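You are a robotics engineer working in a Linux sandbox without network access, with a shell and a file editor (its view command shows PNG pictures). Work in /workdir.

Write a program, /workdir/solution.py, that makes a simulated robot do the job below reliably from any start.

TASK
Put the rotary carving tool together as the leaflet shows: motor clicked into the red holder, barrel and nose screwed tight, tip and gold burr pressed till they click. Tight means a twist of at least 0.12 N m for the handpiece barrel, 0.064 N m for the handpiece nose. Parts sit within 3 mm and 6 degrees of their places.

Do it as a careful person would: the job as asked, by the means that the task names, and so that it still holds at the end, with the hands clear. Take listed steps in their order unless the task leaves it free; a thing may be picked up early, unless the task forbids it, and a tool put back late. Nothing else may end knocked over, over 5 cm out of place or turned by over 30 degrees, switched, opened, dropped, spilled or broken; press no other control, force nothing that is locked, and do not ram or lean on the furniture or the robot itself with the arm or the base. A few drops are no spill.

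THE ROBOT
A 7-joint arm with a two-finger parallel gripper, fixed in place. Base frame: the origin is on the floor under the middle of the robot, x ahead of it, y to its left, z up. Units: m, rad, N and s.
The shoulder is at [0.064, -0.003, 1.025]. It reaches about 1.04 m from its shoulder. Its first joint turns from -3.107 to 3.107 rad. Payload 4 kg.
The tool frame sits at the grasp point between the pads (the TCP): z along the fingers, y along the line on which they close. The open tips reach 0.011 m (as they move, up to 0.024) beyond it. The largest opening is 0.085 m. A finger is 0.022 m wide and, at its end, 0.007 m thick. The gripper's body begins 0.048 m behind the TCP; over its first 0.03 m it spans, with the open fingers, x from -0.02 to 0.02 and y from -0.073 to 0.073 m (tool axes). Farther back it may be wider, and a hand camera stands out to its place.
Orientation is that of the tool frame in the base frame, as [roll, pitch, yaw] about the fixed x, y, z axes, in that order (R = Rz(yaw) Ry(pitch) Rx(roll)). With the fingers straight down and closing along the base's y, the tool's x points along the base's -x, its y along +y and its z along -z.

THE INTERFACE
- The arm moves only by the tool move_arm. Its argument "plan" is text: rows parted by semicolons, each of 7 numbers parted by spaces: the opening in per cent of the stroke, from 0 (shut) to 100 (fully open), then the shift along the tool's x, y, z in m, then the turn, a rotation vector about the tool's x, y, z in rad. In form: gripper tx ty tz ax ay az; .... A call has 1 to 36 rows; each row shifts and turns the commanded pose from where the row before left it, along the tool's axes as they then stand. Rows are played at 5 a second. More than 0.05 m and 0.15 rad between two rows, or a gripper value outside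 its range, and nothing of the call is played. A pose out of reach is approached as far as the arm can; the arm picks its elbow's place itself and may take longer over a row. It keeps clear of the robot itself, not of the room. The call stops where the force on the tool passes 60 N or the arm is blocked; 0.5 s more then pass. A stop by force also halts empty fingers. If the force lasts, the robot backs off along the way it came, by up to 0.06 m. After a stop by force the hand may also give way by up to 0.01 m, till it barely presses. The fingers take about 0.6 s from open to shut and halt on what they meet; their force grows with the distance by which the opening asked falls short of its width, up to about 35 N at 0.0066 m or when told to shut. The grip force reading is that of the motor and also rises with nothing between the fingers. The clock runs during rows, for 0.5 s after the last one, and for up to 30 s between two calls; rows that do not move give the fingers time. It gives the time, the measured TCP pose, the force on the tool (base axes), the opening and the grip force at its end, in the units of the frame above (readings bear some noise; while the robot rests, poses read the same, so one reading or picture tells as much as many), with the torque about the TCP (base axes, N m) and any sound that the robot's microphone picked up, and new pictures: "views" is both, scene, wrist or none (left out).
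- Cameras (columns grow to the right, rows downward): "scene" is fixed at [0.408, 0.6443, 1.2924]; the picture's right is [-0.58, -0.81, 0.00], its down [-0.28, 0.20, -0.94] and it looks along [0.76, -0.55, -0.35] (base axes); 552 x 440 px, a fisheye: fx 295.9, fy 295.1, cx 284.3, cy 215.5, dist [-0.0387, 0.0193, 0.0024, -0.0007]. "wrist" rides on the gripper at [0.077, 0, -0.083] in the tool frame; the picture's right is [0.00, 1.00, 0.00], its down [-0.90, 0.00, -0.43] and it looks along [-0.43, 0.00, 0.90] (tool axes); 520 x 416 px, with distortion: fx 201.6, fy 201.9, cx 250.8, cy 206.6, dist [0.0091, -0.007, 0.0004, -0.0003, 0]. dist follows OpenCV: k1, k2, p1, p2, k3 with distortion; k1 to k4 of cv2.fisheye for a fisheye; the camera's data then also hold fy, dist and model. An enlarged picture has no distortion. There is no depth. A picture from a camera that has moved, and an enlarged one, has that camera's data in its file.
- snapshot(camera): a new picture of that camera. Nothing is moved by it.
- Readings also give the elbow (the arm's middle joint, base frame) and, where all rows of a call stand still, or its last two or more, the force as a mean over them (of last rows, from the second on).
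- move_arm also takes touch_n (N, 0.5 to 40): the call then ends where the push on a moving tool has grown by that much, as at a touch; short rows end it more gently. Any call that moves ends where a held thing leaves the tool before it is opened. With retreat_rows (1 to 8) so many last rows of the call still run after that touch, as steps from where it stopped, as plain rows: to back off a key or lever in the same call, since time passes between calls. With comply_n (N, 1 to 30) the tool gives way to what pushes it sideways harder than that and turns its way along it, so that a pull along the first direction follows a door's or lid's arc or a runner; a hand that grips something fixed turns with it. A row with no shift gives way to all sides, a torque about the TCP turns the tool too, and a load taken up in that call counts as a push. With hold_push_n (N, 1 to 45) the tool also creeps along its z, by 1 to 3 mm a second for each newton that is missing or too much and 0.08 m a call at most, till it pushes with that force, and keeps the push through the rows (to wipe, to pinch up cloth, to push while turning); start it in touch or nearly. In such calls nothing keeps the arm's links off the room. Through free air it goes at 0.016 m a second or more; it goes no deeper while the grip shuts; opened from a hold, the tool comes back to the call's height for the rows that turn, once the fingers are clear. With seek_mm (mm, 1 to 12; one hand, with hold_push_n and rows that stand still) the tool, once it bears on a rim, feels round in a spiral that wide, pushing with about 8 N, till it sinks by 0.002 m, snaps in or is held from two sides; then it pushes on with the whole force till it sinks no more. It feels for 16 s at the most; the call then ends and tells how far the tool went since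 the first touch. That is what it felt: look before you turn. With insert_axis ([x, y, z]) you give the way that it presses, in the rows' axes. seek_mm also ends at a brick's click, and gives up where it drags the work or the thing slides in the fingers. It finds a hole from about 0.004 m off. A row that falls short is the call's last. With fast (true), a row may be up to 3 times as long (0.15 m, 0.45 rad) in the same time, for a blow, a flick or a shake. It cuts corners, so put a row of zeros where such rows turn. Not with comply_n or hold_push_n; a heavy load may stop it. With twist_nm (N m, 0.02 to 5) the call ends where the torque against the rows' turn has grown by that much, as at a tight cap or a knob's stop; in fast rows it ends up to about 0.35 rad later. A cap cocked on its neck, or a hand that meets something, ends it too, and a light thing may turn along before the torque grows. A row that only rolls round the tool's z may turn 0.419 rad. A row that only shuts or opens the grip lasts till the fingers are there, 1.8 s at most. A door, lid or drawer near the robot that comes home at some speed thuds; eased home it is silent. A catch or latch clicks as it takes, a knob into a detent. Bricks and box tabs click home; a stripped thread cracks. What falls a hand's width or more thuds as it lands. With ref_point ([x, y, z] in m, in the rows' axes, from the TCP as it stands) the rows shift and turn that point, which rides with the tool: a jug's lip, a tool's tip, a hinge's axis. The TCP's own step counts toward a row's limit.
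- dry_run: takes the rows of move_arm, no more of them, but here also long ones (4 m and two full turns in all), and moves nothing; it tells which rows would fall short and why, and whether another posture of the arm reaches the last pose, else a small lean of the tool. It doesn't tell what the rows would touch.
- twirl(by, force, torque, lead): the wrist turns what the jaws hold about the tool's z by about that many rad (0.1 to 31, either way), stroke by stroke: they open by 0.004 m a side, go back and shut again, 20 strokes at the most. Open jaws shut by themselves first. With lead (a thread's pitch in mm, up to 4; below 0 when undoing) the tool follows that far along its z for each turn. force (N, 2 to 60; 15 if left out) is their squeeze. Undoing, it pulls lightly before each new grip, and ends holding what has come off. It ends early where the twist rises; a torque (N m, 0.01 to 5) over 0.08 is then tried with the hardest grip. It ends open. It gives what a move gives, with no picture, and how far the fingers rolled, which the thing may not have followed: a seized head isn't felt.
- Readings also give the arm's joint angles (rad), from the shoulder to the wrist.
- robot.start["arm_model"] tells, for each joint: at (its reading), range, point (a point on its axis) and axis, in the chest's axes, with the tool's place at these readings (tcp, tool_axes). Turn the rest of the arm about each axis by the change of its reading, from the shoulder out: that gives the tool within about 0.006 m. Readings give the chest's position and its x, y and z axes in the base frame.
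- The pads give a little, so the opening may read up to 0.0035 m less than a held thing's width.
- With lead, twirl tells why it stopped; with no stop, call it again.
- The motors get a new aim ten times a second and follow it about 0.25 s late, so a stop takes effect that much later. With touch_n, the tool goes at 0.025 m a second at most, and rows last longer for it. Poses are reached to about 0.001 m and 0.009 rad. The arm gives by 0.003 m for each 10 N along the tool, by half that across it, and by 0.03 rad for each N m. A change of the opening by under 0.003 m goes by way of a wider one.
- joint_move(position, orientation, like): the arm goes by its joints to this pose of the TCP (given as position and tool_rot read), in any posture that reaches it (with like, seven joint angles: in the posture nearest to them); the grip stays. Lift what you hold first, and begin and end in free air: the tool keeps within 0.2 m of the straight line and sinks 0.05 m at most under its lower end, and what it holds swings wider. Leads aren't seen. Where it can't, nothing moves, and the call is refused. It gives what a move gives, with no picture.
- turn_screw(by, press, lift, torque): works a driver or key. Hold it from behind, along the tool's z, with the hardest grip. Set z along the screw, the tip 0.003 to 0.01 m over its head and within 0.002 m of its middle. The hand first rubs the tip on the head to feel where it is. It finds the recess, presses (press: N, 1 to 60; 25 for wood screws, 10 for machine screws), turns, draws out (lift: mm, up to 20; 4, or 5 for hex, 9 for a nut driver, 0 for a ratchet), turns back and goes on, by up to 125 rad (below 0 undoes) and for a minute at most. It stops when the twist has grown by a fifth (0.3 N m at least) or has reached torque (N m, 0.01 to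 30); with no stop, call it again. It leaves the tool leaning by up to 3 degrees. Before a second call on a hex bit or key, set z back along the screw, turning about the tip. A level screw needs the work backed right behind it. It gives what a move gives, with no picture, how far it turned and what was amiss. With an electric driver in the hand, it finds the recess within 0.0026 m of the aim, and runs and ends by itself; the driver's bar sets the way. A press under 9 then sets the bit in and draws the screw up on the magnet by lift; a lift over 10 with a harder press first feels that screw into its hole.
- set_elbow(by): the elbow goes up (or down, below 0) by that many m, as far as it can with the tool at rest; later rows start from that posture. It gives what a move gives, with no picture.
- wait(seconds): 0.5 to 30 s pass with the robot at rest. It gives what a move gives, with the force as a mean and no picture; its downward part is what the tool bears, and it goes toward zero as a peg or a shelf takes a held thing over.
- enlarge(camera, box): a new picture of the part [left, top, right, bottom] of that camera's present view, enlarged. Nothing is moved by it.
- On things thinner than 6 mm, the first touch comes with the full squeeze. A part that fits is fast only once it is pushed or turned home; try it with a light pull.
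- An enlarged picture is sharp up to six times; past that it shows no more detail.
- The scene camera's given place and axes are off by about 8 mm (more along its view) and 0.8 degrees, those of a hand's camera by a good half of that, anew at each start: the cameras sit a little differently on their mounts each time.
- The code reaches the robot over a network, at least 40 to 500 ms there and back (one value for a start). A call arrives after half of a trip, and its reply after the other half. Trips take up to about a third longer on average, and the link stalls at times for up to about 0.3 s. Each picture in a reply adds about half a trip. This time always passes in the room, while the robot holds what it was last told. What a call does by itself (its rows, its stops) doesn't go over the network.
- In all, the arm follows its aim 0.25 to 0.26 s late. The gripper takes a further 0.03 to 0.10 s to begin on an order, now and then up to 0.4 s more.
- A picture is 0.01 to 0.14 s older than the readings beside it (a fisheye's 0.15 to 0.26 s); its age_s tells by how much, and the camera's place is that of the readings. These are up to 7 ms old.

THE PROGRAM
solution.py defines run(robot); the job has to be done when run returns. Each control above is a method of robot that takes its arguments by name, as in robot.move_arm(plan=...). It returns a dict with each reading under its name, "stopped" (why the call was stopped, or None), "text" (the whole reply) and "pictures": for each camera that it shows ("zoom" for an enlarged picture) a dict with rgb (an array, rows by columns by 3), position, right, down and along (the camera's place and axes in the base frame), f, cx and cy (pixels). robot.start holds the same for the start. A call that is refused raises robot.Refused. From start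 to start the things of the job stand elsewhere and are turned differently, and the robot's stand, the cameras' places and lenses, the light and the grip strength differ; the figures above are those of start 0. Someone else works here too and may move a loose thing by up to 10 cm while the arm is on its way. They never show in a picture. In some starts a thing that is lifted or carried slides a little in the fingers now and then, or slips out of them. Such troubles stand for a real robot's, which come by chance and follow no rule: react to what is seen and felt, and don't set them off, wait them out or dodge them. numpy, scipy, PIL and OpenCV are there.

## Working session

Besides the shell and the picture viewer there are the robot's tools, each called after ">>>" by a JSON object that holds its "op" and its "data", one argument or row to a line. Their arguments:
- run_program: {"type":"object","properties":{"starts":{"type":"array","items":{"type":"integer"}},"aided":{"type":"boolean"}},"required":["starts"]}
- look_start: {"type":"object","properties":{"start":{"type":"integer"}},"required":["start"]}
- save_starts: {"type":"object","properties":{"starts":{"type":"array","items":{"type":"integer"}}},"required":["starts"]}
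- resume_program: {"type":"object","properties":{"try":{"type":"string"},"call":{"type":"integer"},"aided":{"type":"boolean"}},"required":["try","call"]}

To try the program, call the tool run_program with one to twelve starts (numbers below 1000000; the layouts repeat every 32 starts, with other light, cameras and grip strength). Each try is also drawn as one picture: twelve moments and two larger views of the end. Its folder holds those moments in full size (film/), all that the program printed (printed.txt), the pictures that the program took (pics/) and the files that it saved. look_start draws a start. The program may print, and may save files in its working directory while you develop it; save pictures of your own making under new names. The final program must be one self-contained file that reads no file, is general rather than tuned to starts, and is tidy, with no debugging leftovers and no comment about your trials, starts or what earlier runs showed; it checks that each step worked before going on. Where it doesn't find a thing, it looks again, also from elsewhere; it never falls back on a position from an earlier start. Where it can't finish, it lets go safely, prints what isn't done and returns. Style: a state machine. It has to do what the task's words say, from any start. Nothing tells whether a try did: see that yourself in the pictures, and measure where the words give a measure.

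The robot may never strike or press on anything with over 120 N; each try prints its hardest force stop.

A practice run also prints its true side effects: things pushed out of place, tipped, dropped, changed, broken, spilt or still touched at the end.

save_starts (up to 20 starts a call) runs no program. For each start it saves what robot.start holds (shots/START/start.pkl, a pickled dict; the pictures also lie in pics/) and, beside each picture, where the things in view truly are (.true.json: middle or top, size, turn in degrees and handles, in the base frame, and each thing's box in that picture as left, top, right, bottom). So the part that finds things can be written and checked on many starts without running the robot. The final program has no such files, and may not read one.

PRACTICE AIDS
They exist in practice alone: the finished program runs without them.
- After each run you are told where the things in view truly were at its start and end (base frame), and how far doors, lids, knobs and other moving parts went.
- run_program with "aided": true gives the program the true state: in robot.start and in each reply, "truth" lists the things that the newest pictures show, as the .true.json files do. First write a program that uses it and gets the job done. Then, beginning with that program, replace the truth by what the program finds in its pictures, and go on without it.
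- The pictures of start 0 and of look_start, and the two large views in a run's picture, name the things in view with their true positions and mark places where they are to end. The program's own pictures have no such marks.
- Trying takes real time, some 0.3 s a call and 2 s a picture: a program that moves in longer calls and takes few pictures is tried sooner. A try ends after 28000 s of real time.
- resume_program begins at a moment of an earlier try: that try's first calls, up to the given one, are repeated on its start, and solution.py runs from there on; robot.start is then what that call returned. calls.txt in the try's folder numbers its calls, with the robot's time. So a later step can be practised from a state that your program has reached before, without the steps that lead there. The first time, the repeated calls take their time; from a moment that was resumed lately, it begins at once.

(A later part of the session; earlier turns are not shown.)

```bash
cd /workdir && sed -n 1,22p solution.py; sed -n 305,345p solution.py; sed -n 1233,1725p solution.py
```

```text
"""Assemble the rotary carving tool in its red holder, in the order of the leaflet.

Every part is known by its turned profile.  The profile's edges are matched to enlarged
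pictures of the hand camera, which is first calibrated on the holder.  A state machine
then takes each part through look, grasp, carry, insert, fasten and verify.
Units are m, rad and N; the profiles are written in mm.
"""
import collections
import contextlib
import copy
import math
from dataclasses import dataclass

import cv2
import numpy as np
from scipy.spatial.transform import Rotation

MM = 0.001
UP = np.array([0.0, 0.0, 1.0])


# ---------------------------------------------------------------- geometry
                 (4.9, 48), (4.4, 49.4), (3.2, 50.8), (0.1, 52)], [(1.45, 0.6)],
                [('gold', 4.6, 49), ('gold', 3.2, 50.8)])
TAPER_BURR = Shape([(4.5, 0), (4.5, 58)], [])


@dataclass(eq=False)
class Part:
    """One step of the leaflet.  Heights are those of the part's foot above the table."""

    name: str
    shape: Shape
    fastening: str          # 'slide', 'click' or 'screw'
    seat: float             # height when it is home
    entry: float            # height at which it first comes near what is built
    play: float             # how far above the seat it rests before it is pressed or screwed
    grip: float             # the fingertips' height above the foot
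    hold: float             # how far from the foot it can be pinched
    width: float            # between the fingers
    stored: float = 0.0     # height at which it stands ready
    sunk: float = -1.0      # how much of it is hidden when it is home
    torque: float = 0.0

    @property
    def keyed(self):
        """The shape with the edges that tell how it is turned."""
        return KEYED_MOTOR if self.shape is MOTOR else self.shape


PARTS = [
    Part('motor', MOTOR, 'click', 0.012, 0.033, 0.004, 0.029, 0.056, 0.0276, sunk=0.022),
    Part('coupling', COUPLING, 'slide', 0.081, 0.091, 0.0, 0.005, 0.017, 0.0127),
    Part('spindle', SPINDLE, 'slide', 0.0925, 0.101, 0.0, 0.036, 0.070, 0.0070, stored=0.011, sunk=0.009),
    Part('barrel', BARREL, 'screw', 0.074, 0.1695, 0.0032, 0.029, 0.038, 0.0214, torque=0.18),
    Part('lock ring', RING, 'slide', 0.0845, 0.1695, 0.0, 0.018, 0.026, 0.0272),
    Part('nose', NOSE, 'screw', 0.114, 0.1695, 0.0034, 0.003, 0.009, 0.0257, torque=0.10),
    Part('tip', TIP, 'click', 0.160, 0.1695, 0.001, 0.002, 0.008, 0.0150),
    Part('gold burr', BURR, 'click', 0.149, 0.170, 0.003, 0.035, 0.048, 0.0100, stored=0.004, sunk=0.024),
]


def stack_height(parts):
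# ---------------------------------------------------------------- the state machine

class Trouble(Exception):
    """The job cannot go on."""


class Job:
    """Each state is a method that does its work, checks it and returns the next state."""

    CLEAR = 0.10            # height over the table above which nothing loose stands
    HOVER = CLEAR + 0.028   # the TCP's height that keeps the fingers above that
    HIGH = 0.31             # the TCP's height for surveys
    SLACK = 0.016           # how much wider than a part the fingers come down
    WIDE = 0.06             # an opening that leaves the view of the stack free
    SEEN = 0.27             # least score of a part in a close-up
    HOME = 2 * MM           # a part this near to its seat is home

    def __init__(self, robot):
        self.robot = robot
        self.arm = Arm(robot)
        self.eye = Eye(robot, self.arm)
        self.holder = None      # its rough pose, before the camera is calibrated
        self.scene = None
        self.touched = False    # whether the height of the scene has been felt
        self.part = PARTS[0]    # the part at hand
        self.spots = []         # where to look for it if it has fallen
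        self.plan = None        # how to grasp it
        self.views = []         # close-ups of the part on the table
        self.held = None        # the part's pose in the tool frame
        self.origin = None      # where the held part was taken from
        self.holes = {}         # where the parts from the block stood
        self.fast = False       # whether the part has clicked or come tight
        self.tries = collections.Counter()

    def run(self):
        state = self.find_holder
        try:
            while state:
                state = state()
        except (Trouble, self.robot.Refused) as trouble:
            self.give_up(trouble)

    def count(self, what, limit):
        """Note one more attempt at something for the present part; returns the earlier ones."""
        self.tries[self.part, what] += 1
        if self.tries[self.part, what] > limit:
            raise Trouble(f'could not {what} ({self.part.name})')
        return self.tries[self.part, what] - 1

    # -- moving about

    def travel(self, goal, opening=None):
        """Go up, over everything on the table and down to the goal; set the opening on the way."""
        arm, scene = self.arm, self.scene
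        drop = max(self.HOVER - self.CLEAR, np.linalg.norm(self.held.p) if self.held else 0.0)
        stack = scene.built if self.held else PARTS[:len(scene.built) + 1]
        levels = np.maximum.accumulate([self.CLEAR + drop, stack_height(stack) + 0.012 + drop,
                                        goal.p[2] - scene.table]) + scene.table
        for level in levels:
            if level > arm.tool.p[2] + 3 * MM and not arm.move(arm.within_reach(Pose(arm.tool.p, arm.aim), level)):
                return False
        if opening is not None:
            arm.opening = opening
        return (all(arm.hang(pose, levels[-1]) for pose in (arm.tool, goal) if pose.lies)
                and arm.move(arm.within_reach(goal, levels[-1])) and arm.move(goal, step=0.025, rest=4))

    def viewpoint(self, point, height, yaw, lean=0.0, aside=0.0, below=0.0):
        """The reachable pose nearest to this way of looking at the point."""
        poses = (self.eye.pose_to_see(point, height, yaw + change, lean + more, aside, below)
                 for more in (0, 0.15, 0.3) for change in sorted(span(1.5, 0.1), key=abs))
        pose = next(filter(self.arm.reaches, poses), None)
        if pose is None:
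            raise Trouble('a place to look from is out of reach')
        return pose

    def overview(self, yaw):
        """Go high up, to where the camera sees the whole table."""
        scene = self.scene
        middle = scene.frame.apply([-0.03, 0, 0])
        self.travel(self.viewpoint(middle, scene.table + self.HIGH, scene.frame.yaw + yaw, 0.15, 0, 0.35), STROKE)

    # -- planning

    def plan_fitting(self, part, held):
        """The best tool pose that puts the part, held like this, on its seat; or None."""
        poses = tool_poses(part, held, self.scene.on_axis(part.seat))
        above = poses[0].p[2] + part.entry - part.seat + 0.012
        return choose(self.arm, poses, part.width + self.SLACK, self.scene.obstacles(None, part), above)

    def plan_grasp(self, part, stack, gone=None):
        """The best way to take the part, if possible so that it can be fitted; or None."""
        scene, place, shape = self.scene, self.scene.places[part], part.shape
        if place.lies:
            across, endwise = (fallen_grasps(part, place, scene.ground(part, place), way) for way in (False, True))
            across.sort(key=lambda found: np.linalg.norm(found[0].p - place.apply(shape.middle)))
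            final = [pose for pose, free in across if free and self.plan_fitting(part, pose.inverse() * place)]
            makeshift = [([pose for pose, _ in across], 2 * shape.radius),
                         ([pose for pose, _ in endwise], shape.height)]
        else:
            final, makeshift = [grasp_pose(part, place, yaw, lean) for yaw, lean in grid(YAWS, LEANS)], []
        obstacles = scene.obstacles(stack, part, gone)
        for poses, width in [(final, part.width)] + makeshift:
            for opening in (width + self.SLACK, width + self.SLACK / 2):
                pose = opening <= STROKE and choose(self.arm, poses, opening, obstacles, scene.table + self.HOVER)
                if pose:
                    return Grasp(grip_frame(part, place).inverse() * pose, opening, poses is final)
        return None

    def plan_over_stack(self, place, opening):
        """The best upright tool pose for taking the part at this place on the stack; or None."""
        poses = [grasp_pose(self.part, place, yaw) for yaw in YAWS]
        return choose(self.arm, poses, opening, self.scene.obstacles(None, self.part), poses[0].p[2] + 0.03)

    # -- the part at hand

    def look_at(self, pose, margin):
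        shape = self.part.shape
        return self.eye.close_up(pose.apply([UP * 0, UP * shape.height]), shape.radius + margin)

    def look_at_ends(self, pose):
        """A close-up of each end of a long part, or one of a short part."""
        shape = self.part.shape
        if shape.height < 0.04:
            return [self.look_at(pose, 0.012)]
        return [self.eye.close_up(pose.apply([UP * low, UP * (low + 0.015)]), shape.radius + 0.008)
                for low in (0.0, shape.height - 0.015)]

    def locate(self, views, place, within):
        return fit_on_table(self.part, views, place, within, self.scene.floor(self.part, place))

    def close_on_part(self, anywhere=False):
        """Shut the fingers; if what they hold is not as wide as the part, open them again."""
        arm, part, opening = self.arm, self.part, self.arm.opening
        arm.grip(0.0)
        least, most = (2 * MM, opening - 4 * MM) if anywhere else (part.width - 3.8 * MM, part.width + 2 * MM)
        if least < arm.width < most:
            return True
        arm.grip(opening)
        return False

    def is_holding(self):
        return self.arm.width > 1.5 * MM

    def nearest_tool_for(self, pose):
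        return min(tool_poses(self.part, self.held, pose),
                   key=lambda tool: np.linalg.norm(turn_vector(tool.R @ self.arm.aim.T)))

    def depth(self):
        """How far the held part's foot is above its seat."""
        return self.arm.tool.apply(self.held.p)[2] - self.scene.table - self.part.seat

    def has_clicked(self):
        return self.part.fastening == 'click' and 'snap' in self.arm.heard

    def lower(self):
        """Push the held part lightly down till it rests; tells whether that is on its seat or thread."""
        for _ in range(6):
            before = self.depth()
            self.arm.push(6, 1.2 + (before - self.part.play) / 0.016)
            if self.depth() < self.part.play + 0.7 * MM or before - self.depth() < MM:
                break
        return self.has_clicked() or self.depth() < self.part.play + self.HOME

    def let_go(self, opening):
        self.arm.push(1, 1.2)
        self.arm.grip(opening)
        self.held = None

    def leave_at(self, place):
        """Lower the held part till the table bears it, and let go."""
        self.arm.push(4, 4.4)
        self.scene.places[self.part] = place
        self.let_go(self.arm.width + self.SLACK)

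    def put_down(self):
        """Set the held part back into its hole, or on a free spot; a fallen one across the arm's way."""
        part, scene, arm, origin = self.part, self.scene, self.arm, self.origin
        spot = self.holes[part] if part in self.holes and not origin.lies else scene.free_spot(part)
        rest = upright([0, 0, 0], origin.heading) * part.shape.fallen() if origin.lies else Pose([0, 0, 0])
        rest = Pose(rest.p, turn(swing(origin.axis, rest.axis)) @ origin.R)
        across = [yaw for yaw in YAWS if abs(math.sin(yaw + origin.heading - arm.bearing(spot))) > 0.85]
        poses = [upright(spot, yaw) * rest * self.held.inverse() for yaw in (across if origin.lies else YAWS)]
        goal = choose(arm, poses, arm.width + self.SLACK, scene.obstacles(scene.built, part),
                      scene.table + self.HOVER) or min(poses, key=arm.stretch)
        self.travel(goal.shifted(UP * 0.035))
        arm.settle(goal.shifted(UP * 0.025), self.held.p)
        self.leave_at(goal * self.held)

    # -- states: getting to know the scene

    def find_holder(self):
        """Look over the table, from one place after another, till the red holder shows."""
        arm = self.arm
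        for bearing, reach in ((0, 0.42), (0.3, 0.48), (-0.3, 0.48), (0.9, 0.42), (-0.9, 0.42)):
            point = arm.shoulder + upright([0, 0, 0], bearing).apply([reach, 0, 0.07])
            arm.move(Pose(point, hand_down(bearing - 0.35)), rest=4)
            for guess in red_patches(self.eye.close_up(arm.tool.p, 1.0))[:4]:
                self.holder, score = match_holder(self.eye.close_up(guess, 0.075), guess)
                if score > 0.5:
                    return self.calibrate
        raise Trouble('the red holder is not to be seen')

    def calibrate(self):
        """Find the camera's true mount from looks at the holder from all round."""
        self.count('calibrate the camera', 2)
        middle = self.holder.p + 0.02 * UP
        views = []
        for yaw, lean, height, aside in ((-0.9, 0, 0.19, 0.6), (-0.5, 0, 0.19, -0.6), (-0.5, 0.3, 0.13, 0),
                                         (-1.7, 0, 0.13, 0), (-3.0, -0.25, 0.14, 0), (-4.5, 0, 0.13, 0),
                                         (-5.6, 0, 0.23, 0)):
            self.arm.move(self.viewpoint(middle, self.holder.p[2] + height,
                                         self.arm.bearing(middle) + yaw, lean, aside), rest=4)
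            views.append(self.eye.close_up(middle, 0.058))
        mount, holder = fit_mount(views, self.eye.mount, self.holder)
        if np.median([agreement(HOLDER, [view], holder) for view in views]) < 0.5:
            return self.find_holder
        self.eye.mount = mount
        self.scene = Scene(holder, self.arm.shoulder)
        return self.survey

    def survey(self):
        """Find all loose things; each further survey for a part looks from other sides."""
        scene = self.scene
        attempt = self.count('find the part', 8)
        views = []
        for yaw in ((0.4, -0.4), (-0.9, 0.9), (-0.2, -1.6))[attempt % 3]:
            self.overview(yaw)
            views.append(self.eye.mosaic(scene.area(), 2.8))
        sure = scene.update(views, self.part) > scene.SURE
        spots = [] if sure else scene.new_spots(views)
        self.spots = [spot for spot in spots if scene.misses(self.part, spot) <= attempt // 3][:3]
        return self.hunt

    def hunt(self):
        """Look from three sides at a spot where something is new: the part may have fallen there."""
        part, scene = self.part, self.scene
        if not self.spots:
            if part not in scene.places:
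                return self.inspect if self.tries[part, 'grasp the part'] else self.survey
            return self.make_room if self.touched else self.touch
        spot, views = self.spots.pop(0), []
        height = scene.table + max(self.HOVER, stack_height(scene.built)) + 0.04
        for yaw in (-1.2, 1.2, 0):
            self.travel(self.viewpoint(spot, height, scene.frame.yaw + yaw), STROKE)
            views.append(self.eye.close_up(spot + 0.01 * UP, CELL / 2 + part.shape.height / 2))
        fits = [(pose, score) for pose, score in fit_loose(part.shape, views, spot) if scene.is_free(part, pose)]
        pose, score = max(fits, key=lambda fit: fit[1], default=(None, 0.0))
        if score > self.SEEN and colour_fit(part.shape, views, pose, scene.table) > 0.4:
            scene.places[part], self.spots = pose, []
        else:
            scene.doubts.append((part, spot))
        return self.hunt

    def touch(self):
        """Feel the holder's top, since pictures leave the camera's height a little open."""
        scene, arm, opening = self.scene, self.arm, 0.029
        self.touched = True
        top = scene.on_axis(HOLDER.height).p
        poses = [Pose(top + UP * (finger_reach(opening) + 8 * MM), hand_down(yaw)) for yaw in YAWS]
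        goal = choose(arm, poses, opening, scene.obstacles(None), scene.table + self.HOVER)
        if goal and self.travel(goal, opening):
            arm.push(4, 2.4)
            error = arm.tool.p[2] - finger_reach(arm.width) - top[2]
            if arm.force[2] > 1.5 and abs(error) < 3 * MM:
                scene.lift(error)
                self.eye.mount = self.eye.mount.shifted(-UP * error)
        return self.make_room

    def make_room(self):
        """Go on with the leaflet, but first move a part that is in the way or that would get shut in."""
        scene = self.scene
        self.part = due = PARTS[len(scene.built)]
        blocked = due in scene.places and not self.plan_grasp(due, scene.built)
        for step, part in enumerate(PARTS):
            if part is due or part not in scene.places or part.stored or self.tries[part, 'set the part down']:
                continue
            wanted = self.plan_grasp(due, scene.built, part) if blocked else not self.plan_grasp(part, PARTS[:step])
            if wanted and self.plan_grasp(part, scene.built):
                self.part = part
                break
        return self.approach

    # -- states: fetching a part

    def approach(self):
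        """Hover over the part in a stance that is clear of the rest, and look closely."""
        part, scene = self.part, self.scene
        self.count('get near the part', 14)
        if self.arm.is_flipped():
            self.overview(-0.4)
            self.arm.unflip()
        self.plan = part in scene.places and self.plan_grasp(part, scene.built)
        if not self.plan:
            self.count('find room for the fingers', 3)
            return self.survey
        place = scene.places[part]
        goal = grip_frame(part, place) * self.plan.stance
        if not self.travel(goal.shifted(UP * (scene.table + self.HOVER - goal.p[2])), self.plan.opening):
            return self.survey
        self.views = [self.look_at(place, 0.022)]
        scene.places[part], score = self.locate(self.views, place, 0.009)
        if score < self.SEEN or colour_fit(part.shape, self.views, scene.places[part], scene.table) < 0.4:
            scene.doubts.append((part, place.p))
            return self.survey
        return self.grasp

    def grasp(self):
        """Come down around the part, look again, correct and shut the fingers."""
        part, scene, arm = self.part, self.scene, self.arm
        self.count('grasp the part', 10)
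        place = scene.places[part]
        goal = grip_frame(part, place) * self.plan.stance
        arm.move(goal.shifted(UP * (arm.tool.p[2] - goal.p[2])))
        if not arm.move(goal.shifted(UP * 3 * MM), step=0.005, rest=3, touch_n=4):
            return self.survey
        view = self.look_at(place, 0.008)
        place, _ = self.locate(self.views + [view], place, 1.2 * MM)
        if agreement(part.shape, [view], place, scene.floor(part, place)) < self.SEEN:
            return self.survey
        arm.settle(grip_frame(part, place) * self.plan.stance, tolerance=0.6 * MM)
        if not self.close_on_part(anywhere=not self.plan.final):
            return self.survey
        if self.plan.final:
            place = arm.tool * between_pads(arm.tool.inverse() * place)
        self.origin, _ = self.locate([self.look_at(place, 0.008)], place, 1.2 * MM)
        self.held = arm.tool.inverse() * self.origin
        if part.stored and not place.lies:
            self.holes.setdefault(part, self.origin.p)
        del scene.places[part]
        return self.lift

    def lift(self):
        """Raise the part a little; if it has slid to a narrower place, put it back for a new hold."""
        arm, width = self.arm, self.arm.width
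        arm.shift(UP * 0.025, step=0.006)
        if not self.is_holding():
            return self.recover
        if abs(arm.width - width) > 2 * MM:
            self.leave_at(self.origin)
            return self.approach
        return self.carry

    def carry(self):
        """Bring the part over the stack, if it is due and held so that it can be fitted."""
        part = self.part
        goal = part is PARTS[len(self.scene.built)] and self.plan.final and self.plan_fitting(part, self.held)
        if not goal:
            return self.set_down
        arrived = self.travel(goal.shifted(UP * (part.entry - part.seat + 0.012)))
        if not self.is_holding():
            return self.recover
        return self.align if arrived else self.set_down

    def set_down(self):
        """Put the part where it can be taken in a better way."""
        self.count('set the part down', 4)
        self.put_down()
        return self.make_room

    # -- states: fitting a part

    def align(self):
        """Measure how the part sits in the fingers and bring it into line with its seat."""
        part, scene, arm = self.part, self.scene, self.arm
        attempt = self.count('line the part up', 14)
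        expected = arm.tool * self.held
        pose, score = fit_held(part.keyed, self.look_at_ends(expected), expected)
        if not self.is_holding():
            return self.recover
        if score < self.SEEN:
            arm.shift(UP * 0.01, rest=3)
            return self.set_down if attempt % 3 == 2 else self.align
        self.held = arm.tool.inverse() * pose
        arm.settle(self.nearest_tool_for(scene.on_axis(part.entry + 3 * MM)), self.held.p)
        return self.insert if self.is_holding() else self.recover

    def insert(self):
        """Lower the part onto its seat; where it comes to bear on a rim, feel for the way in."""
        part, arm = self.part, self.arm
        arm.heard = ''
        home = self.lower()
        if not home and self.is_holding():
            arm.push(5, 1.0, seek_mm=3)
            home = self.lower()
        if not self.is_holding():
            return self.recover
        if not home:
            return self.draw_out
        self.fast = part.fastening == 'slide'
        if self.fast or arm.tool.lies:
            return self.release
        return self.press if part.fastening == 'click' else self.screw

    def draw_out(self):
        """Take the part off the stack to line it up anew; every third time, also for a new hold."""
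        part = self.part
        self.arm.shift(UP * (part.entry - part.seat + 0.008 - self.depth()), step=0.006, rest=3)
        return self.set_down if self.count('get the part in', 8) % 3 == 2 else self.align

    def press(self):
        """Push harder and harder till it clicks; a leaning hand first takes a new, upright hold."""
        arm = self.arm
        for force in (12, 18, 25, 34):
            slides = self.depth() < -1.5 * MM
            if self.has_clicked() or slides or math.pi - arm.tool.tilt > 0.12:
                break
            arm.push(force, 1.6)
        return self.release

    def screw(self):
        """Turn the part down its thread, stroke by stroke, till the twist reaches its torque."""
        part, scene, arm = self.part, self.scene, self.arm
        self.let_go(part.width + 0.008)
        arm.settle(grasp_pose(part, scene.on_axis(part.seat + part.play), split_hand(arm.aim)[0]))
        for _ in range(4):
            arm.twirl(by=25, force=20, torque=part.torque, lead=1.0)
            if arm.stopped:
                break
        self.fast = 'rose to the torque' in (arm.stopped or '')
        return self.release

    def release(self):
        """Let go of the fitted part and open the view of it."""
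        arm = self.arm
        if self.held:
            self.let_go(self.part.width + self.SLACK)
        self.fast = self.fast or self.has_clicked()
        arm.shift(UP * 0.012, step=0.004)
        if arm.tool.lies:
            return self.inspect
        arm.grip(self.WIDE, rest=3)
        return self.verify

    def inspect(self):
        """Bring the open hand from elsewhere to where it sees the part's seat."""
        goal = self.plan_over_stack(self.scene.on_axis(self.part.seat + 0.012), self.WIDE)
        return self.verify if goal and self.travel(goal, self.WIDE) else self.survey

    def verify(self):
        """Look whether the part is home; if it is on the stack but not fast, take hold of it again."""
        part, scene, arm = self.part, self.scene, self.arm
        seat = scene.on_axis(part.seat)
        view = self.look_at(seat, 0.012)
        pose, score = fit_on_stack(part, view, seat)
        if score < self.SEEN:
            self.fast = False
            pose, score = fit_cocked(part, view, seat)
            if score < self.SEEN + 0.08:
                return self.survey
        if self.fast and pose.p[2] - seat.p[2] < self.HOME:
            scene.built.append(part)
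            self.fast = False
            if part is PARTS[-1]:
                return self.finish
            self.part = PARTS[len(scene.built)]
            return self.approach
        attempt = self.count('get the part home', 7)
        arm.opening = part.width + self.SLACK
        arm.settle(grasp_pose(part, pose, split_hand(arm.aim)[0]))
        if not self.close_on_part():
            return self.survey
        self.origin, self.held = pose, between_pads(arm.tool.inverse() * pose)
        return self.draw_out if attempt % 2 and part.fastening != 'screw' else self.insert

    # -- states: troubles and the end

    def recover(self):
        """The part has left the fingers: let things come to rest and look for it."""
        self.held = None
        self.fast = False
        self.arm.grip(self.part.width + self.SLACK)
        return self.survey

    def finish(self):
        """Take the hand clear of the finished tool."""
        self.overview(-0.4)
        print('The carving tool is put together.')

    def give_up(self, trouble):
        """Tell what is not done, put down what is held and take the hand clear."""
        done = self.scene.built if self.scene else ()
        print(f'Stopped: {trouble}. Not done:', ', '.join(part.name for part in PARTS if part not in done))
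        try:
            if self.held:
                self.put_down()
            if self.scene:
                self.overview(-0.4)
        except (Trouble, self.robot.Refused) as further:
            print(f'The hand could not get clear: {further}')


def run(robot):
    Job(robot).run()
```

```bash
cd /workdir && grep -n -i -E "twirl" runs/049_start236/calls.txt | cut -c1-400; head -5 runs/049_start236/calls.txt | cut -c1-300
```

```text
142:142 314.9 s twirl
143:143 336.3 s twirl
202:202 499.0 s twirl
203:203 535.2 s twirl
1 2.3 s move_arm
2 2.6 s enlarge
3 3.2 s enlarge
4 3.9 s enlarge
5 7.5 s move_arm
```

>>> {"op": "run_program", "data": {
  "starts": [241,257,260]
}}

```text
start 241: the program ran to its end; ended at 602 s after 290 calls; force stops 0; side effects: none; picture: runs/050_start241/film.png
truly, at the start (base frame, m): drive coupling middle [0.461, 0.222, 0.75], turned -140.0 degrees; collet spindle middle [0.759, 0.133, 0.789], turned -35.0 degrees; ribbed lock ring middle [0.7, 0.083, 0.755], turned 85.0 degrees; handpiece motor middle [0.51, 0.203, 0.779], turned -4.0 degrees; handpiece barrel middle [0.587, 0.059, 0.764], turned -65.0 degrees; handpiece nose middle [0.692, -0.019, 0.765], turned -36.0 degrees; nose tip middle [0.64, 0.338, 0.745], turned -134.0 degrees
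truly, at the end (base frame, m): collet spindle middle [0.601, 0.148, 0.871], turned -29.0 degrees; ribbed lock ring middle [0.601, 0.149, 0.839], turned 83.0 degrees; handpiece motor middle [0.601, 0.148, 0.792], turned 13.0 degrees; handpiece barrel middle [0.601, 0.148, 0.838], turned -63.0 degrees; handpiece nose middle [0.601, 0.148, 0.879], turned -31.0 degrees; nose tip middle [0.601, 0.148, 0.905], turned -134.0 degrees; gold ball burr middle [0.601, 0.149, 0.915], turned -21.0 degrees; blue taper burr middle [0.793, 0.109, 0.771], turned -35.0 degrees; burr block middle [0.793, 0.109, 0.75], turned -35.0 degrees; carving tool leaflet middle [0.827, 0.366, 0.873], turned -38.0 degrees
The carving tool is put together.

start 257: the program ran to its end; ended at 677 s after 330 calls; force stops 0; side effects: none; picture: runs/050_start257/film.png
truly, at the start (base frame, m): drive coupling middle [0.543, -0.144, 0.75], turned 156.0 degrees; collet spindle middle [0.736, -0.046, 0.789], turned -113.0 degrees; ribbed lock ring middle [0.6, -0.11, 0.755], turned -43.0 degrees; handpiece motor middle [0.462, -0.207, 0.779], turned -156.0 degrees; handpiece barrel middle [0.696, 0.131, 0.764], turned 115.0 degrees; handpiece nose middle [0.653, 0.187, 0.765], turned -5.0 degrees; nose tip middle [0.568, 0.034, 0.745], turned 0.0 degrees; gold ball burr middle [0.704, -0.12, 0.77], turned -113.0 degrees
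truly, at the end (base frame, m): collet spindle middle [0.63, -0.02, 0.871], turned -112.0 degrees; ribbed lock ring middle [0.63, -0.02, 0.839], turned -44.0 degrees; handpiece motor middle [0.63, -0.02, 0.792], turned -151.0 degrees; handpiece barrel middle [0.63, -0.02, 0.838], turned 113.0 degrees; handpiece nose middle [0.63, -0.02, 0.879], turned -2.0 degrees; nose tip middle [0.63, -0.02, 0.905], turned -5.0 degrees; gold ball burr middle [0.63, -0.02, 0.915], turned -86.0 degrees; blue taper burr middle [0.721, -0.083, 0.771], turned -114.0 degrees; burr block middle [0.721, -0.083, 0.75], turned -114.0 degrees; carving tool leaflet middle [0.927, -0.036, 0.873], turned -87.0 degrees
The carving tool is put together.

start 260: the program ran to its end; ended at 729 s after 338 calls; force stops 0; side effects: none; picture: runs/050_start260/film.png
truly, at the start (base frame, m): drive coupling middle [0.514, 0.125, 0.75], turned 133.0 degrees; collet spindle middle [0.584, -0.027, 0.789], turned -118.0 degrees; ribbed lock ring middle [0.409, -0.088, 0.755], turned -44.0 degrees; handpiece motor middle [0.57, 0.173, 0.779], turned -111.0 degrees; handpiece barrel middle [0.521, 0.04, 0.764], turned 177.0 degrees; handpiece nose middle [0.687, 0.141, 0.765], turned 4.0 degrees; nose tip middle [0.39, 0.06, 0.745], turned 109.0 degrees; gold ball burr middle [0.546, -0.098, 0.77], turned -118.0 degrees; blue taper burr middle [0.565, -0.063, 0.771], turned -118.0 degrees; burr block middle [0.565, -0.063, 0.75], turned -118.0 degrees
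truly, at the end (base frame, m): collet spindle middle [0.58, 0.08, 0.871], turned -119.0 degrees; ribbed lock ring middle [0.58, 0.08, 0.839], turned -51.0 degrees; handpiece motor middle [0.58, 0.08, 0.792], turned -152.0 degrees; handpiece barrel middle [0.58, 0.08, 0.838], turned 171.0 degrees; handpiece nose middle [0.58, 0.08, 0.879], turned 8.0 degrees; nose tip middle [0.58, 0.08, 0.905], turned 109.0 degrees; gold ball burr middle [0.58, 0.08, 0.915], turned -117.0 degrees; blue taper burr middle [0.564, -0.062, 0.771], turned -119.0 degrees; burr block middle [0.564, -0.062, 0.75], turned -119.0 degrees; carving tool leaflet middle [0.909, 0.07, 0.873], turned -87.0 degrees
The carving tool is put together.
```

View /workdir/runs/050_start260/film.png

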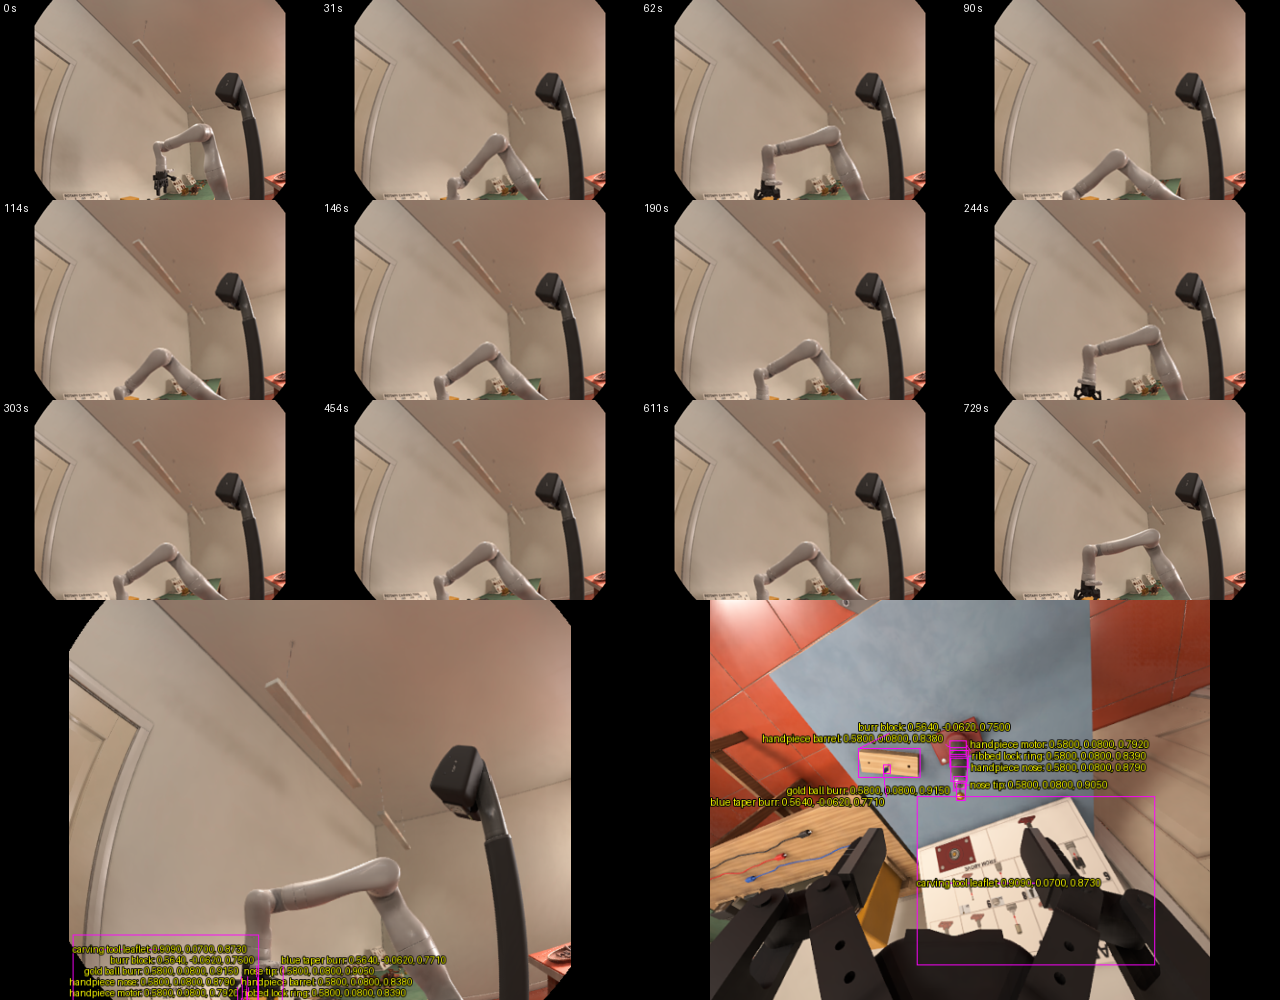

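```bash
cd /workdir && cat > /tmp/runs.py <<'EOF'
import sys,re
for d in sys.argv[1:]:
    L=[l.split() for l in open(d+'/calls.txt') if l.strip()]
    out=[];i=0
    while i<len(L):
        j=i
        while j<len(L) and L[j][3]==L[i][3]: j+=1
        n=j-i
        nm={'move_arm':'m','enlarge':'e','twirl':'T','joint_move':'J','dry_run':'d','snapshot':'s'}.get(L[i][3],L[i][3])
        out.append(f"{nm}{n}"+(f"[{L[i][0]}@{L[i][1]}]" if (nm=='e' and n>=4) or nm in 'TJ' else ''))
        i=j
    print(d);print(' '.join(out));print()
EOF
python3 /tmp/runs.py runs/050_start241 runs/050_start257 runs/050_start260 runs/048_start257 runs/049_start240; ls runs/050_start260/pics | head -5;  ls runs/050_start260/pics | wc -l
```

```text
runs/050_start241
m2 e2 m1 e1 m1 e1 m1 e1 m1 e1 m1 e1 m1 e1 m1 e1 m3 e6[22@41.9] m2 e6[30@45.9] m7 e1 m2 e1 m2 e1 m4 e2 m14 e1 m4 e1 m2 e1 m7 e1 m5 e1 m7 e1 m4 e1 m2 e1 m2 e1 m5 e2 m7 e1 m3 e1 m2 e1 m2 e1 m5 e2 m18 T2[162@288.8] m2 e1 m3 e1 m2 e1 m3 e1 m5 e1 m15 e1 m3 e1 m2 e1 m2 e1 m5 e2 m13 T2[230@482.4] m2 e1 m3 e1 m2 e1 m2 e1 m5 e1 m7 e1 m3 e1 m2 e1 m3 e1 m5 e2 m9 e1 m4

runs/050_start257
m1 e3 m1 e1 m1 e1 m1 e1 m1 e1 m1 e1 m1 e1 m1 e1 m3 e6[22@36.6] m3 e6[31@49.9] m7 e1 m2 e1 m2 e1 m4 e2 m10 e1 m4 e1 m2 e1 m8 e1 m4 e1 m6 e1 m4 e1 m2 e1 m3 e1 m5 e2 m14 e1 m3 e1 m2 e1 m2 e1 m5 e2 m16 T2[164@314.1] m2 e1 m3 e1 m2 e1 m2 e1 m5 e1 m15 e1 m3 e1 m2 e1 m5 e6[213@414.3] m3 e6[222@427.4] m2 e1 m2 e1 m2 e1 m5 e2 m19 T2[263@553.3] m2 e1 m3 e1 m2 e1 m3 e1 m5 e1 m9 e1 m3 e1 m2 e1 m2 e1 m5 e2 m14 e1 m4

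runs/050_start260
m2 e3 m1 e1 m1 e1 m1 e1 m1 e1 m1 e1 m1 e1 m1 e1 m3 e6[23@47.0] m3 e6[32@60.6] m7 e1 m2 e1 m3 e1 m4 e2 m11 e1 m4 e1 m2 e1 m2 e1 m4 e1 m11 e1 m4 e1 m2 e1 m2 e1 m5 e2 m10 e1 m3 e1 m2 e1 m5 e6[140@234.5] m3 e6[149@248.1] m2 e1 m2 e1 m2 e1 m5 e2 m22 T2[193@381.5] m2 e1 m3 e1 m2 e1 m7 e1 m5 e1 m11 e1 m3 e1 m2 e1 m2 e1 m5 e2 m15 T2[263@576.4] m2 e1 m3 e1 m2 e1 m6 e1 m5 e1 m12 e1 m3 e1 m2 e1 m3 e1 m6 e2 m14 e1 m4

runs/048_start257
m1 e3 m1 e1 m1 e1 m1 e1 m1 e1 m1 e1 m1 e1 m1 e1 m3 e6[22@39.4] m3 e6[31@52.6] m7 e1 m2 e1 m2 e1 m4 e2 m14 e1 m4 e1 m2 e1 m2 e1 m4 e1 m7 e1 m4 e1 m2 e1 m2 e1 m5 e2 m6 e1 m3 e1 m2 e1 m2 e1 m5 e2 m14 T2[152@330.3] m2 e1 m3 e1 m2 e1 m3 e1 m5 e1 m15 e1 m3 e1 m2 e1 m6 e1 m5 e2 m13 T2[224@529.1] m2 e1 m3 e1 m2 e1 m10 e1 m5 e1 m10 e1 m15 e1 m3 e1 m2 e1 m4 e1 m5 e2 m14 e1 m4

runs/049_start240
m1 e4[2@4.3] m1 e1 m1 e1 m1 e1 m1 e1 m1 e1 m1 e1 m1 e1 m3 e9[23@43.4] m3 e6[35@59.6] m7 e1 m2 e1 m5 e1 m4 e2 m8 e1 m4 e1 m2 e1 m2 e1 m5 e1 m14 e1 m4 e1 m2 e1 m6 e1 m5 e2 m14 e1 m3 e1 m2 e1 m5 e1 m5 e2 m9 T2[171@351.4] m2 e1 m3 e1 m2 e1 m3 e1 m5 e1 m10 e1 m3 e1 m2 e1 m4 e1 m5 e2 m18 T2[241@555.1] m2 e1 m3 e1 m2 e1 m3 e1 m5 e1 m11 e1 m3 e1 m2 e1 m2 e1 m5 e2 m14 e1 m4

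000_scene.json
000_scene.png
000_wrist.json
000_wrist.png
004_zoom.json
166
```

```bash
cd /workdir && sed -n 124,141p runs/050_start260/calls.txt | tr '\n' ';'; echo; sed -n 197,214p runs/050_start257/calls.txt | tr '\n' ';'; echo; ls runs/050_start260/pics | grep png | tr '\n' ' '; echo; ls runs/050_start257/pics | grep png | tr '\n' ' '
```

```text
124 204.5 s move_arm;125 206.3 s move_arm;126 208.2 s move_arm;127 208.4 s enlarge;128 210.6 s move_arm;129 214.3 s move_arm;130 216.8 s move_arm;131 217.1 s enlarge;132 218.2 s move_arm;133 222.8 s move_arm;134 223.1 s enlarge;135 224.7 s move_arm;136 226.1 s move_arm;137 227.6 s move_arm;138 232.6 s move_arm;139 234.3 s move_arm;140 234.5 s enlarge;141 234.9 s enlarge;
197 388.4 s move_arm;198 390.1 s move_arm;199 391.7 s move_arm;200 391.9 s enlarge;201 393.6 s move_arm;202 395.9 s move_arm;203 398.3 s move_arm;204 398.5 s enlarge;205 399.6 s move_arm;206 405.1 s move_arm;207 405.2 s enlarge;208 406.9 s move_arm;209 408.3 s move_arm;210 409.8 s move_arm;211 412.5 s move_arm;212 414.2 s move_arm;213 414.3 s enlarge;214 414.6 s enlarge;
000_scene.png 000_wrist.png 004_zoom.png 005_zoom.png 006_zoom.png 009_zoom.png 011_zoom.png 014_zoom.png 016_zoom.png 019_zoom.png 021_zoom.png 024_zoom.png 029_zoom.png 030_zoom.png 031_zoom.png 032_zoom.png 033_zoom.png 034_zoom.png 039_zoom.png 040_zoom.png 041_zoom.png 042_zoom.png 043_zoom.png 045_zoom.png 056_zoom.png 060_zoom.png 064_zoom.png 071_zoom.png 072_zoom.png 087_zoom.png 093_zoom.png 097_zoom.png 100_zoom.png 106_zoom.png 120_zoom.png 126_zoom.png 129_zoom.png 133_zoom.png 140_zoom.png 141_zoom.png 153_zoom.png 158_zoom.png 161_zoom.png 168_zoom.png 169_zoom.png 170_zoom.png 171_zoom.png 172_zoom.png 173_zoom.png 178_zoom.png 179_zoom.png 180_zoom.png 181_zoom.png 182_zoom.png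 183_zoom.png 187_zoom.png 190_zoom.png 193_zoom.png 200_zoom.png 201_zoom.png 232_zoom.png 236_zoom.png 239_zoom.png 248_zoom.png 254_zoom.png 267_zoom.png 271_zoom.png 274_zoom.png 278_zoom.png 284_zoom.png 285_zoom.png 308_zoom.png 312_zoom.png 315_zoom.png 322_zoom.png 329_zoom.png 342_zoom.png 346_zoom.png 350_zoom.png 354_zoom.png 361_zoom.png 362_zoom.png 378_zoom.png 
000_scene.png 000_wrist.png 002_zoom.png 003_zoom.png 004_zoom.png 007_zoom.png 009_zoom.png 012_zoom.png 014_zoom.png 017_zoom.png 019_zoom.png 022_zoom.png 027_zoom.png 028_zoom.png 029_zoom.png 030_zoom.png 031_zoom.png 032_zoom.png 037_zoom.png 038_zoom.png 039_zoom.png 040_zoom.png 041_zoom.png 042_zoom.png 054_zoom.png 058_zoom.png 061_zoom.png 068_zoom.png 069_zoom.png 083_zoom.png 089_zoom.png 093_zoom.png 103_zoom.png 109_zoom.png 117_zoom.png 123_zoom.png 127_zoom.png 131_zoom.png 138_zoom.png 139_zoom.png 156_zoom.png 161_zoom.png 164_zoom.png 167_zoom.png 174_zoom.png 175_zoom.png 201_zoom.png 205_zoom.png 208_zoom.png 212_zoom.png 218_zoom.png 235_zoom.png 240_zoom.png 243_zoom.png 249_zoom.png 250_zoom.png 251_zoom.png 252_zoom.png 253_zoom.png 254_zoom.png 259_zoom.png 260_zoom.png 261_zoom.png 262_zoom.png 263_zoom.png 264_zoom.png 267_zoom.png 270_zoom.png 274_zoom.png 280_zoom.png 281_zoom.png 307_zoom.png 312_zoom.png 315_zoom.png 319_zoom.png 325_zoom.png 336_zoom.png 340_zoom.png 343_zoom.png 346_zoom.png 352_zoom.png 353_zoom.png 369_zoom.png 
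```

```bash
cd /workdir && cat > /tmp/sheet.py <<'EOF'
from PIL import Image, ImageDraw
rows=[('050_start260',[158,161,169,172,187,190]),('050_start257',[240,243,250,253,267,270])]
W,H=300,240
im=Image.new('RGB',(W*6,H*2))
for r,(d,ns) in enumerate(rows):
    for c,n in enumerate(ns):
        p=Image.open(f'runs/{d}/pics/{n:03d}_zoom.png').convert('RGB').resize((W,H))
        ImageDraw.Draw(p).text((4,4),f'{d[-3:]}:{n}',fill=(255,255,0))
        im.paste(p,(c*W,r*H))
im.save('/tmp/sheet_050.png')
EOF
python3 /tmp/sheet.py
```

```text
(no output)
```

View /tmp/sheet_050.png

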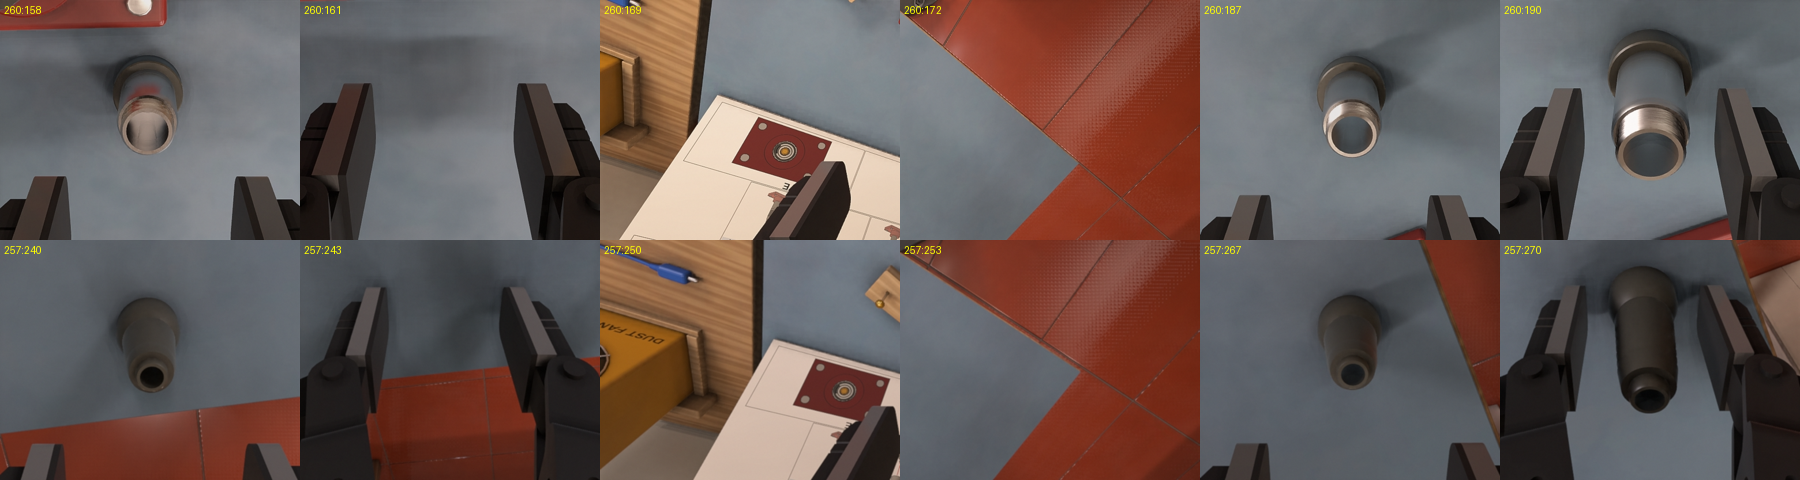

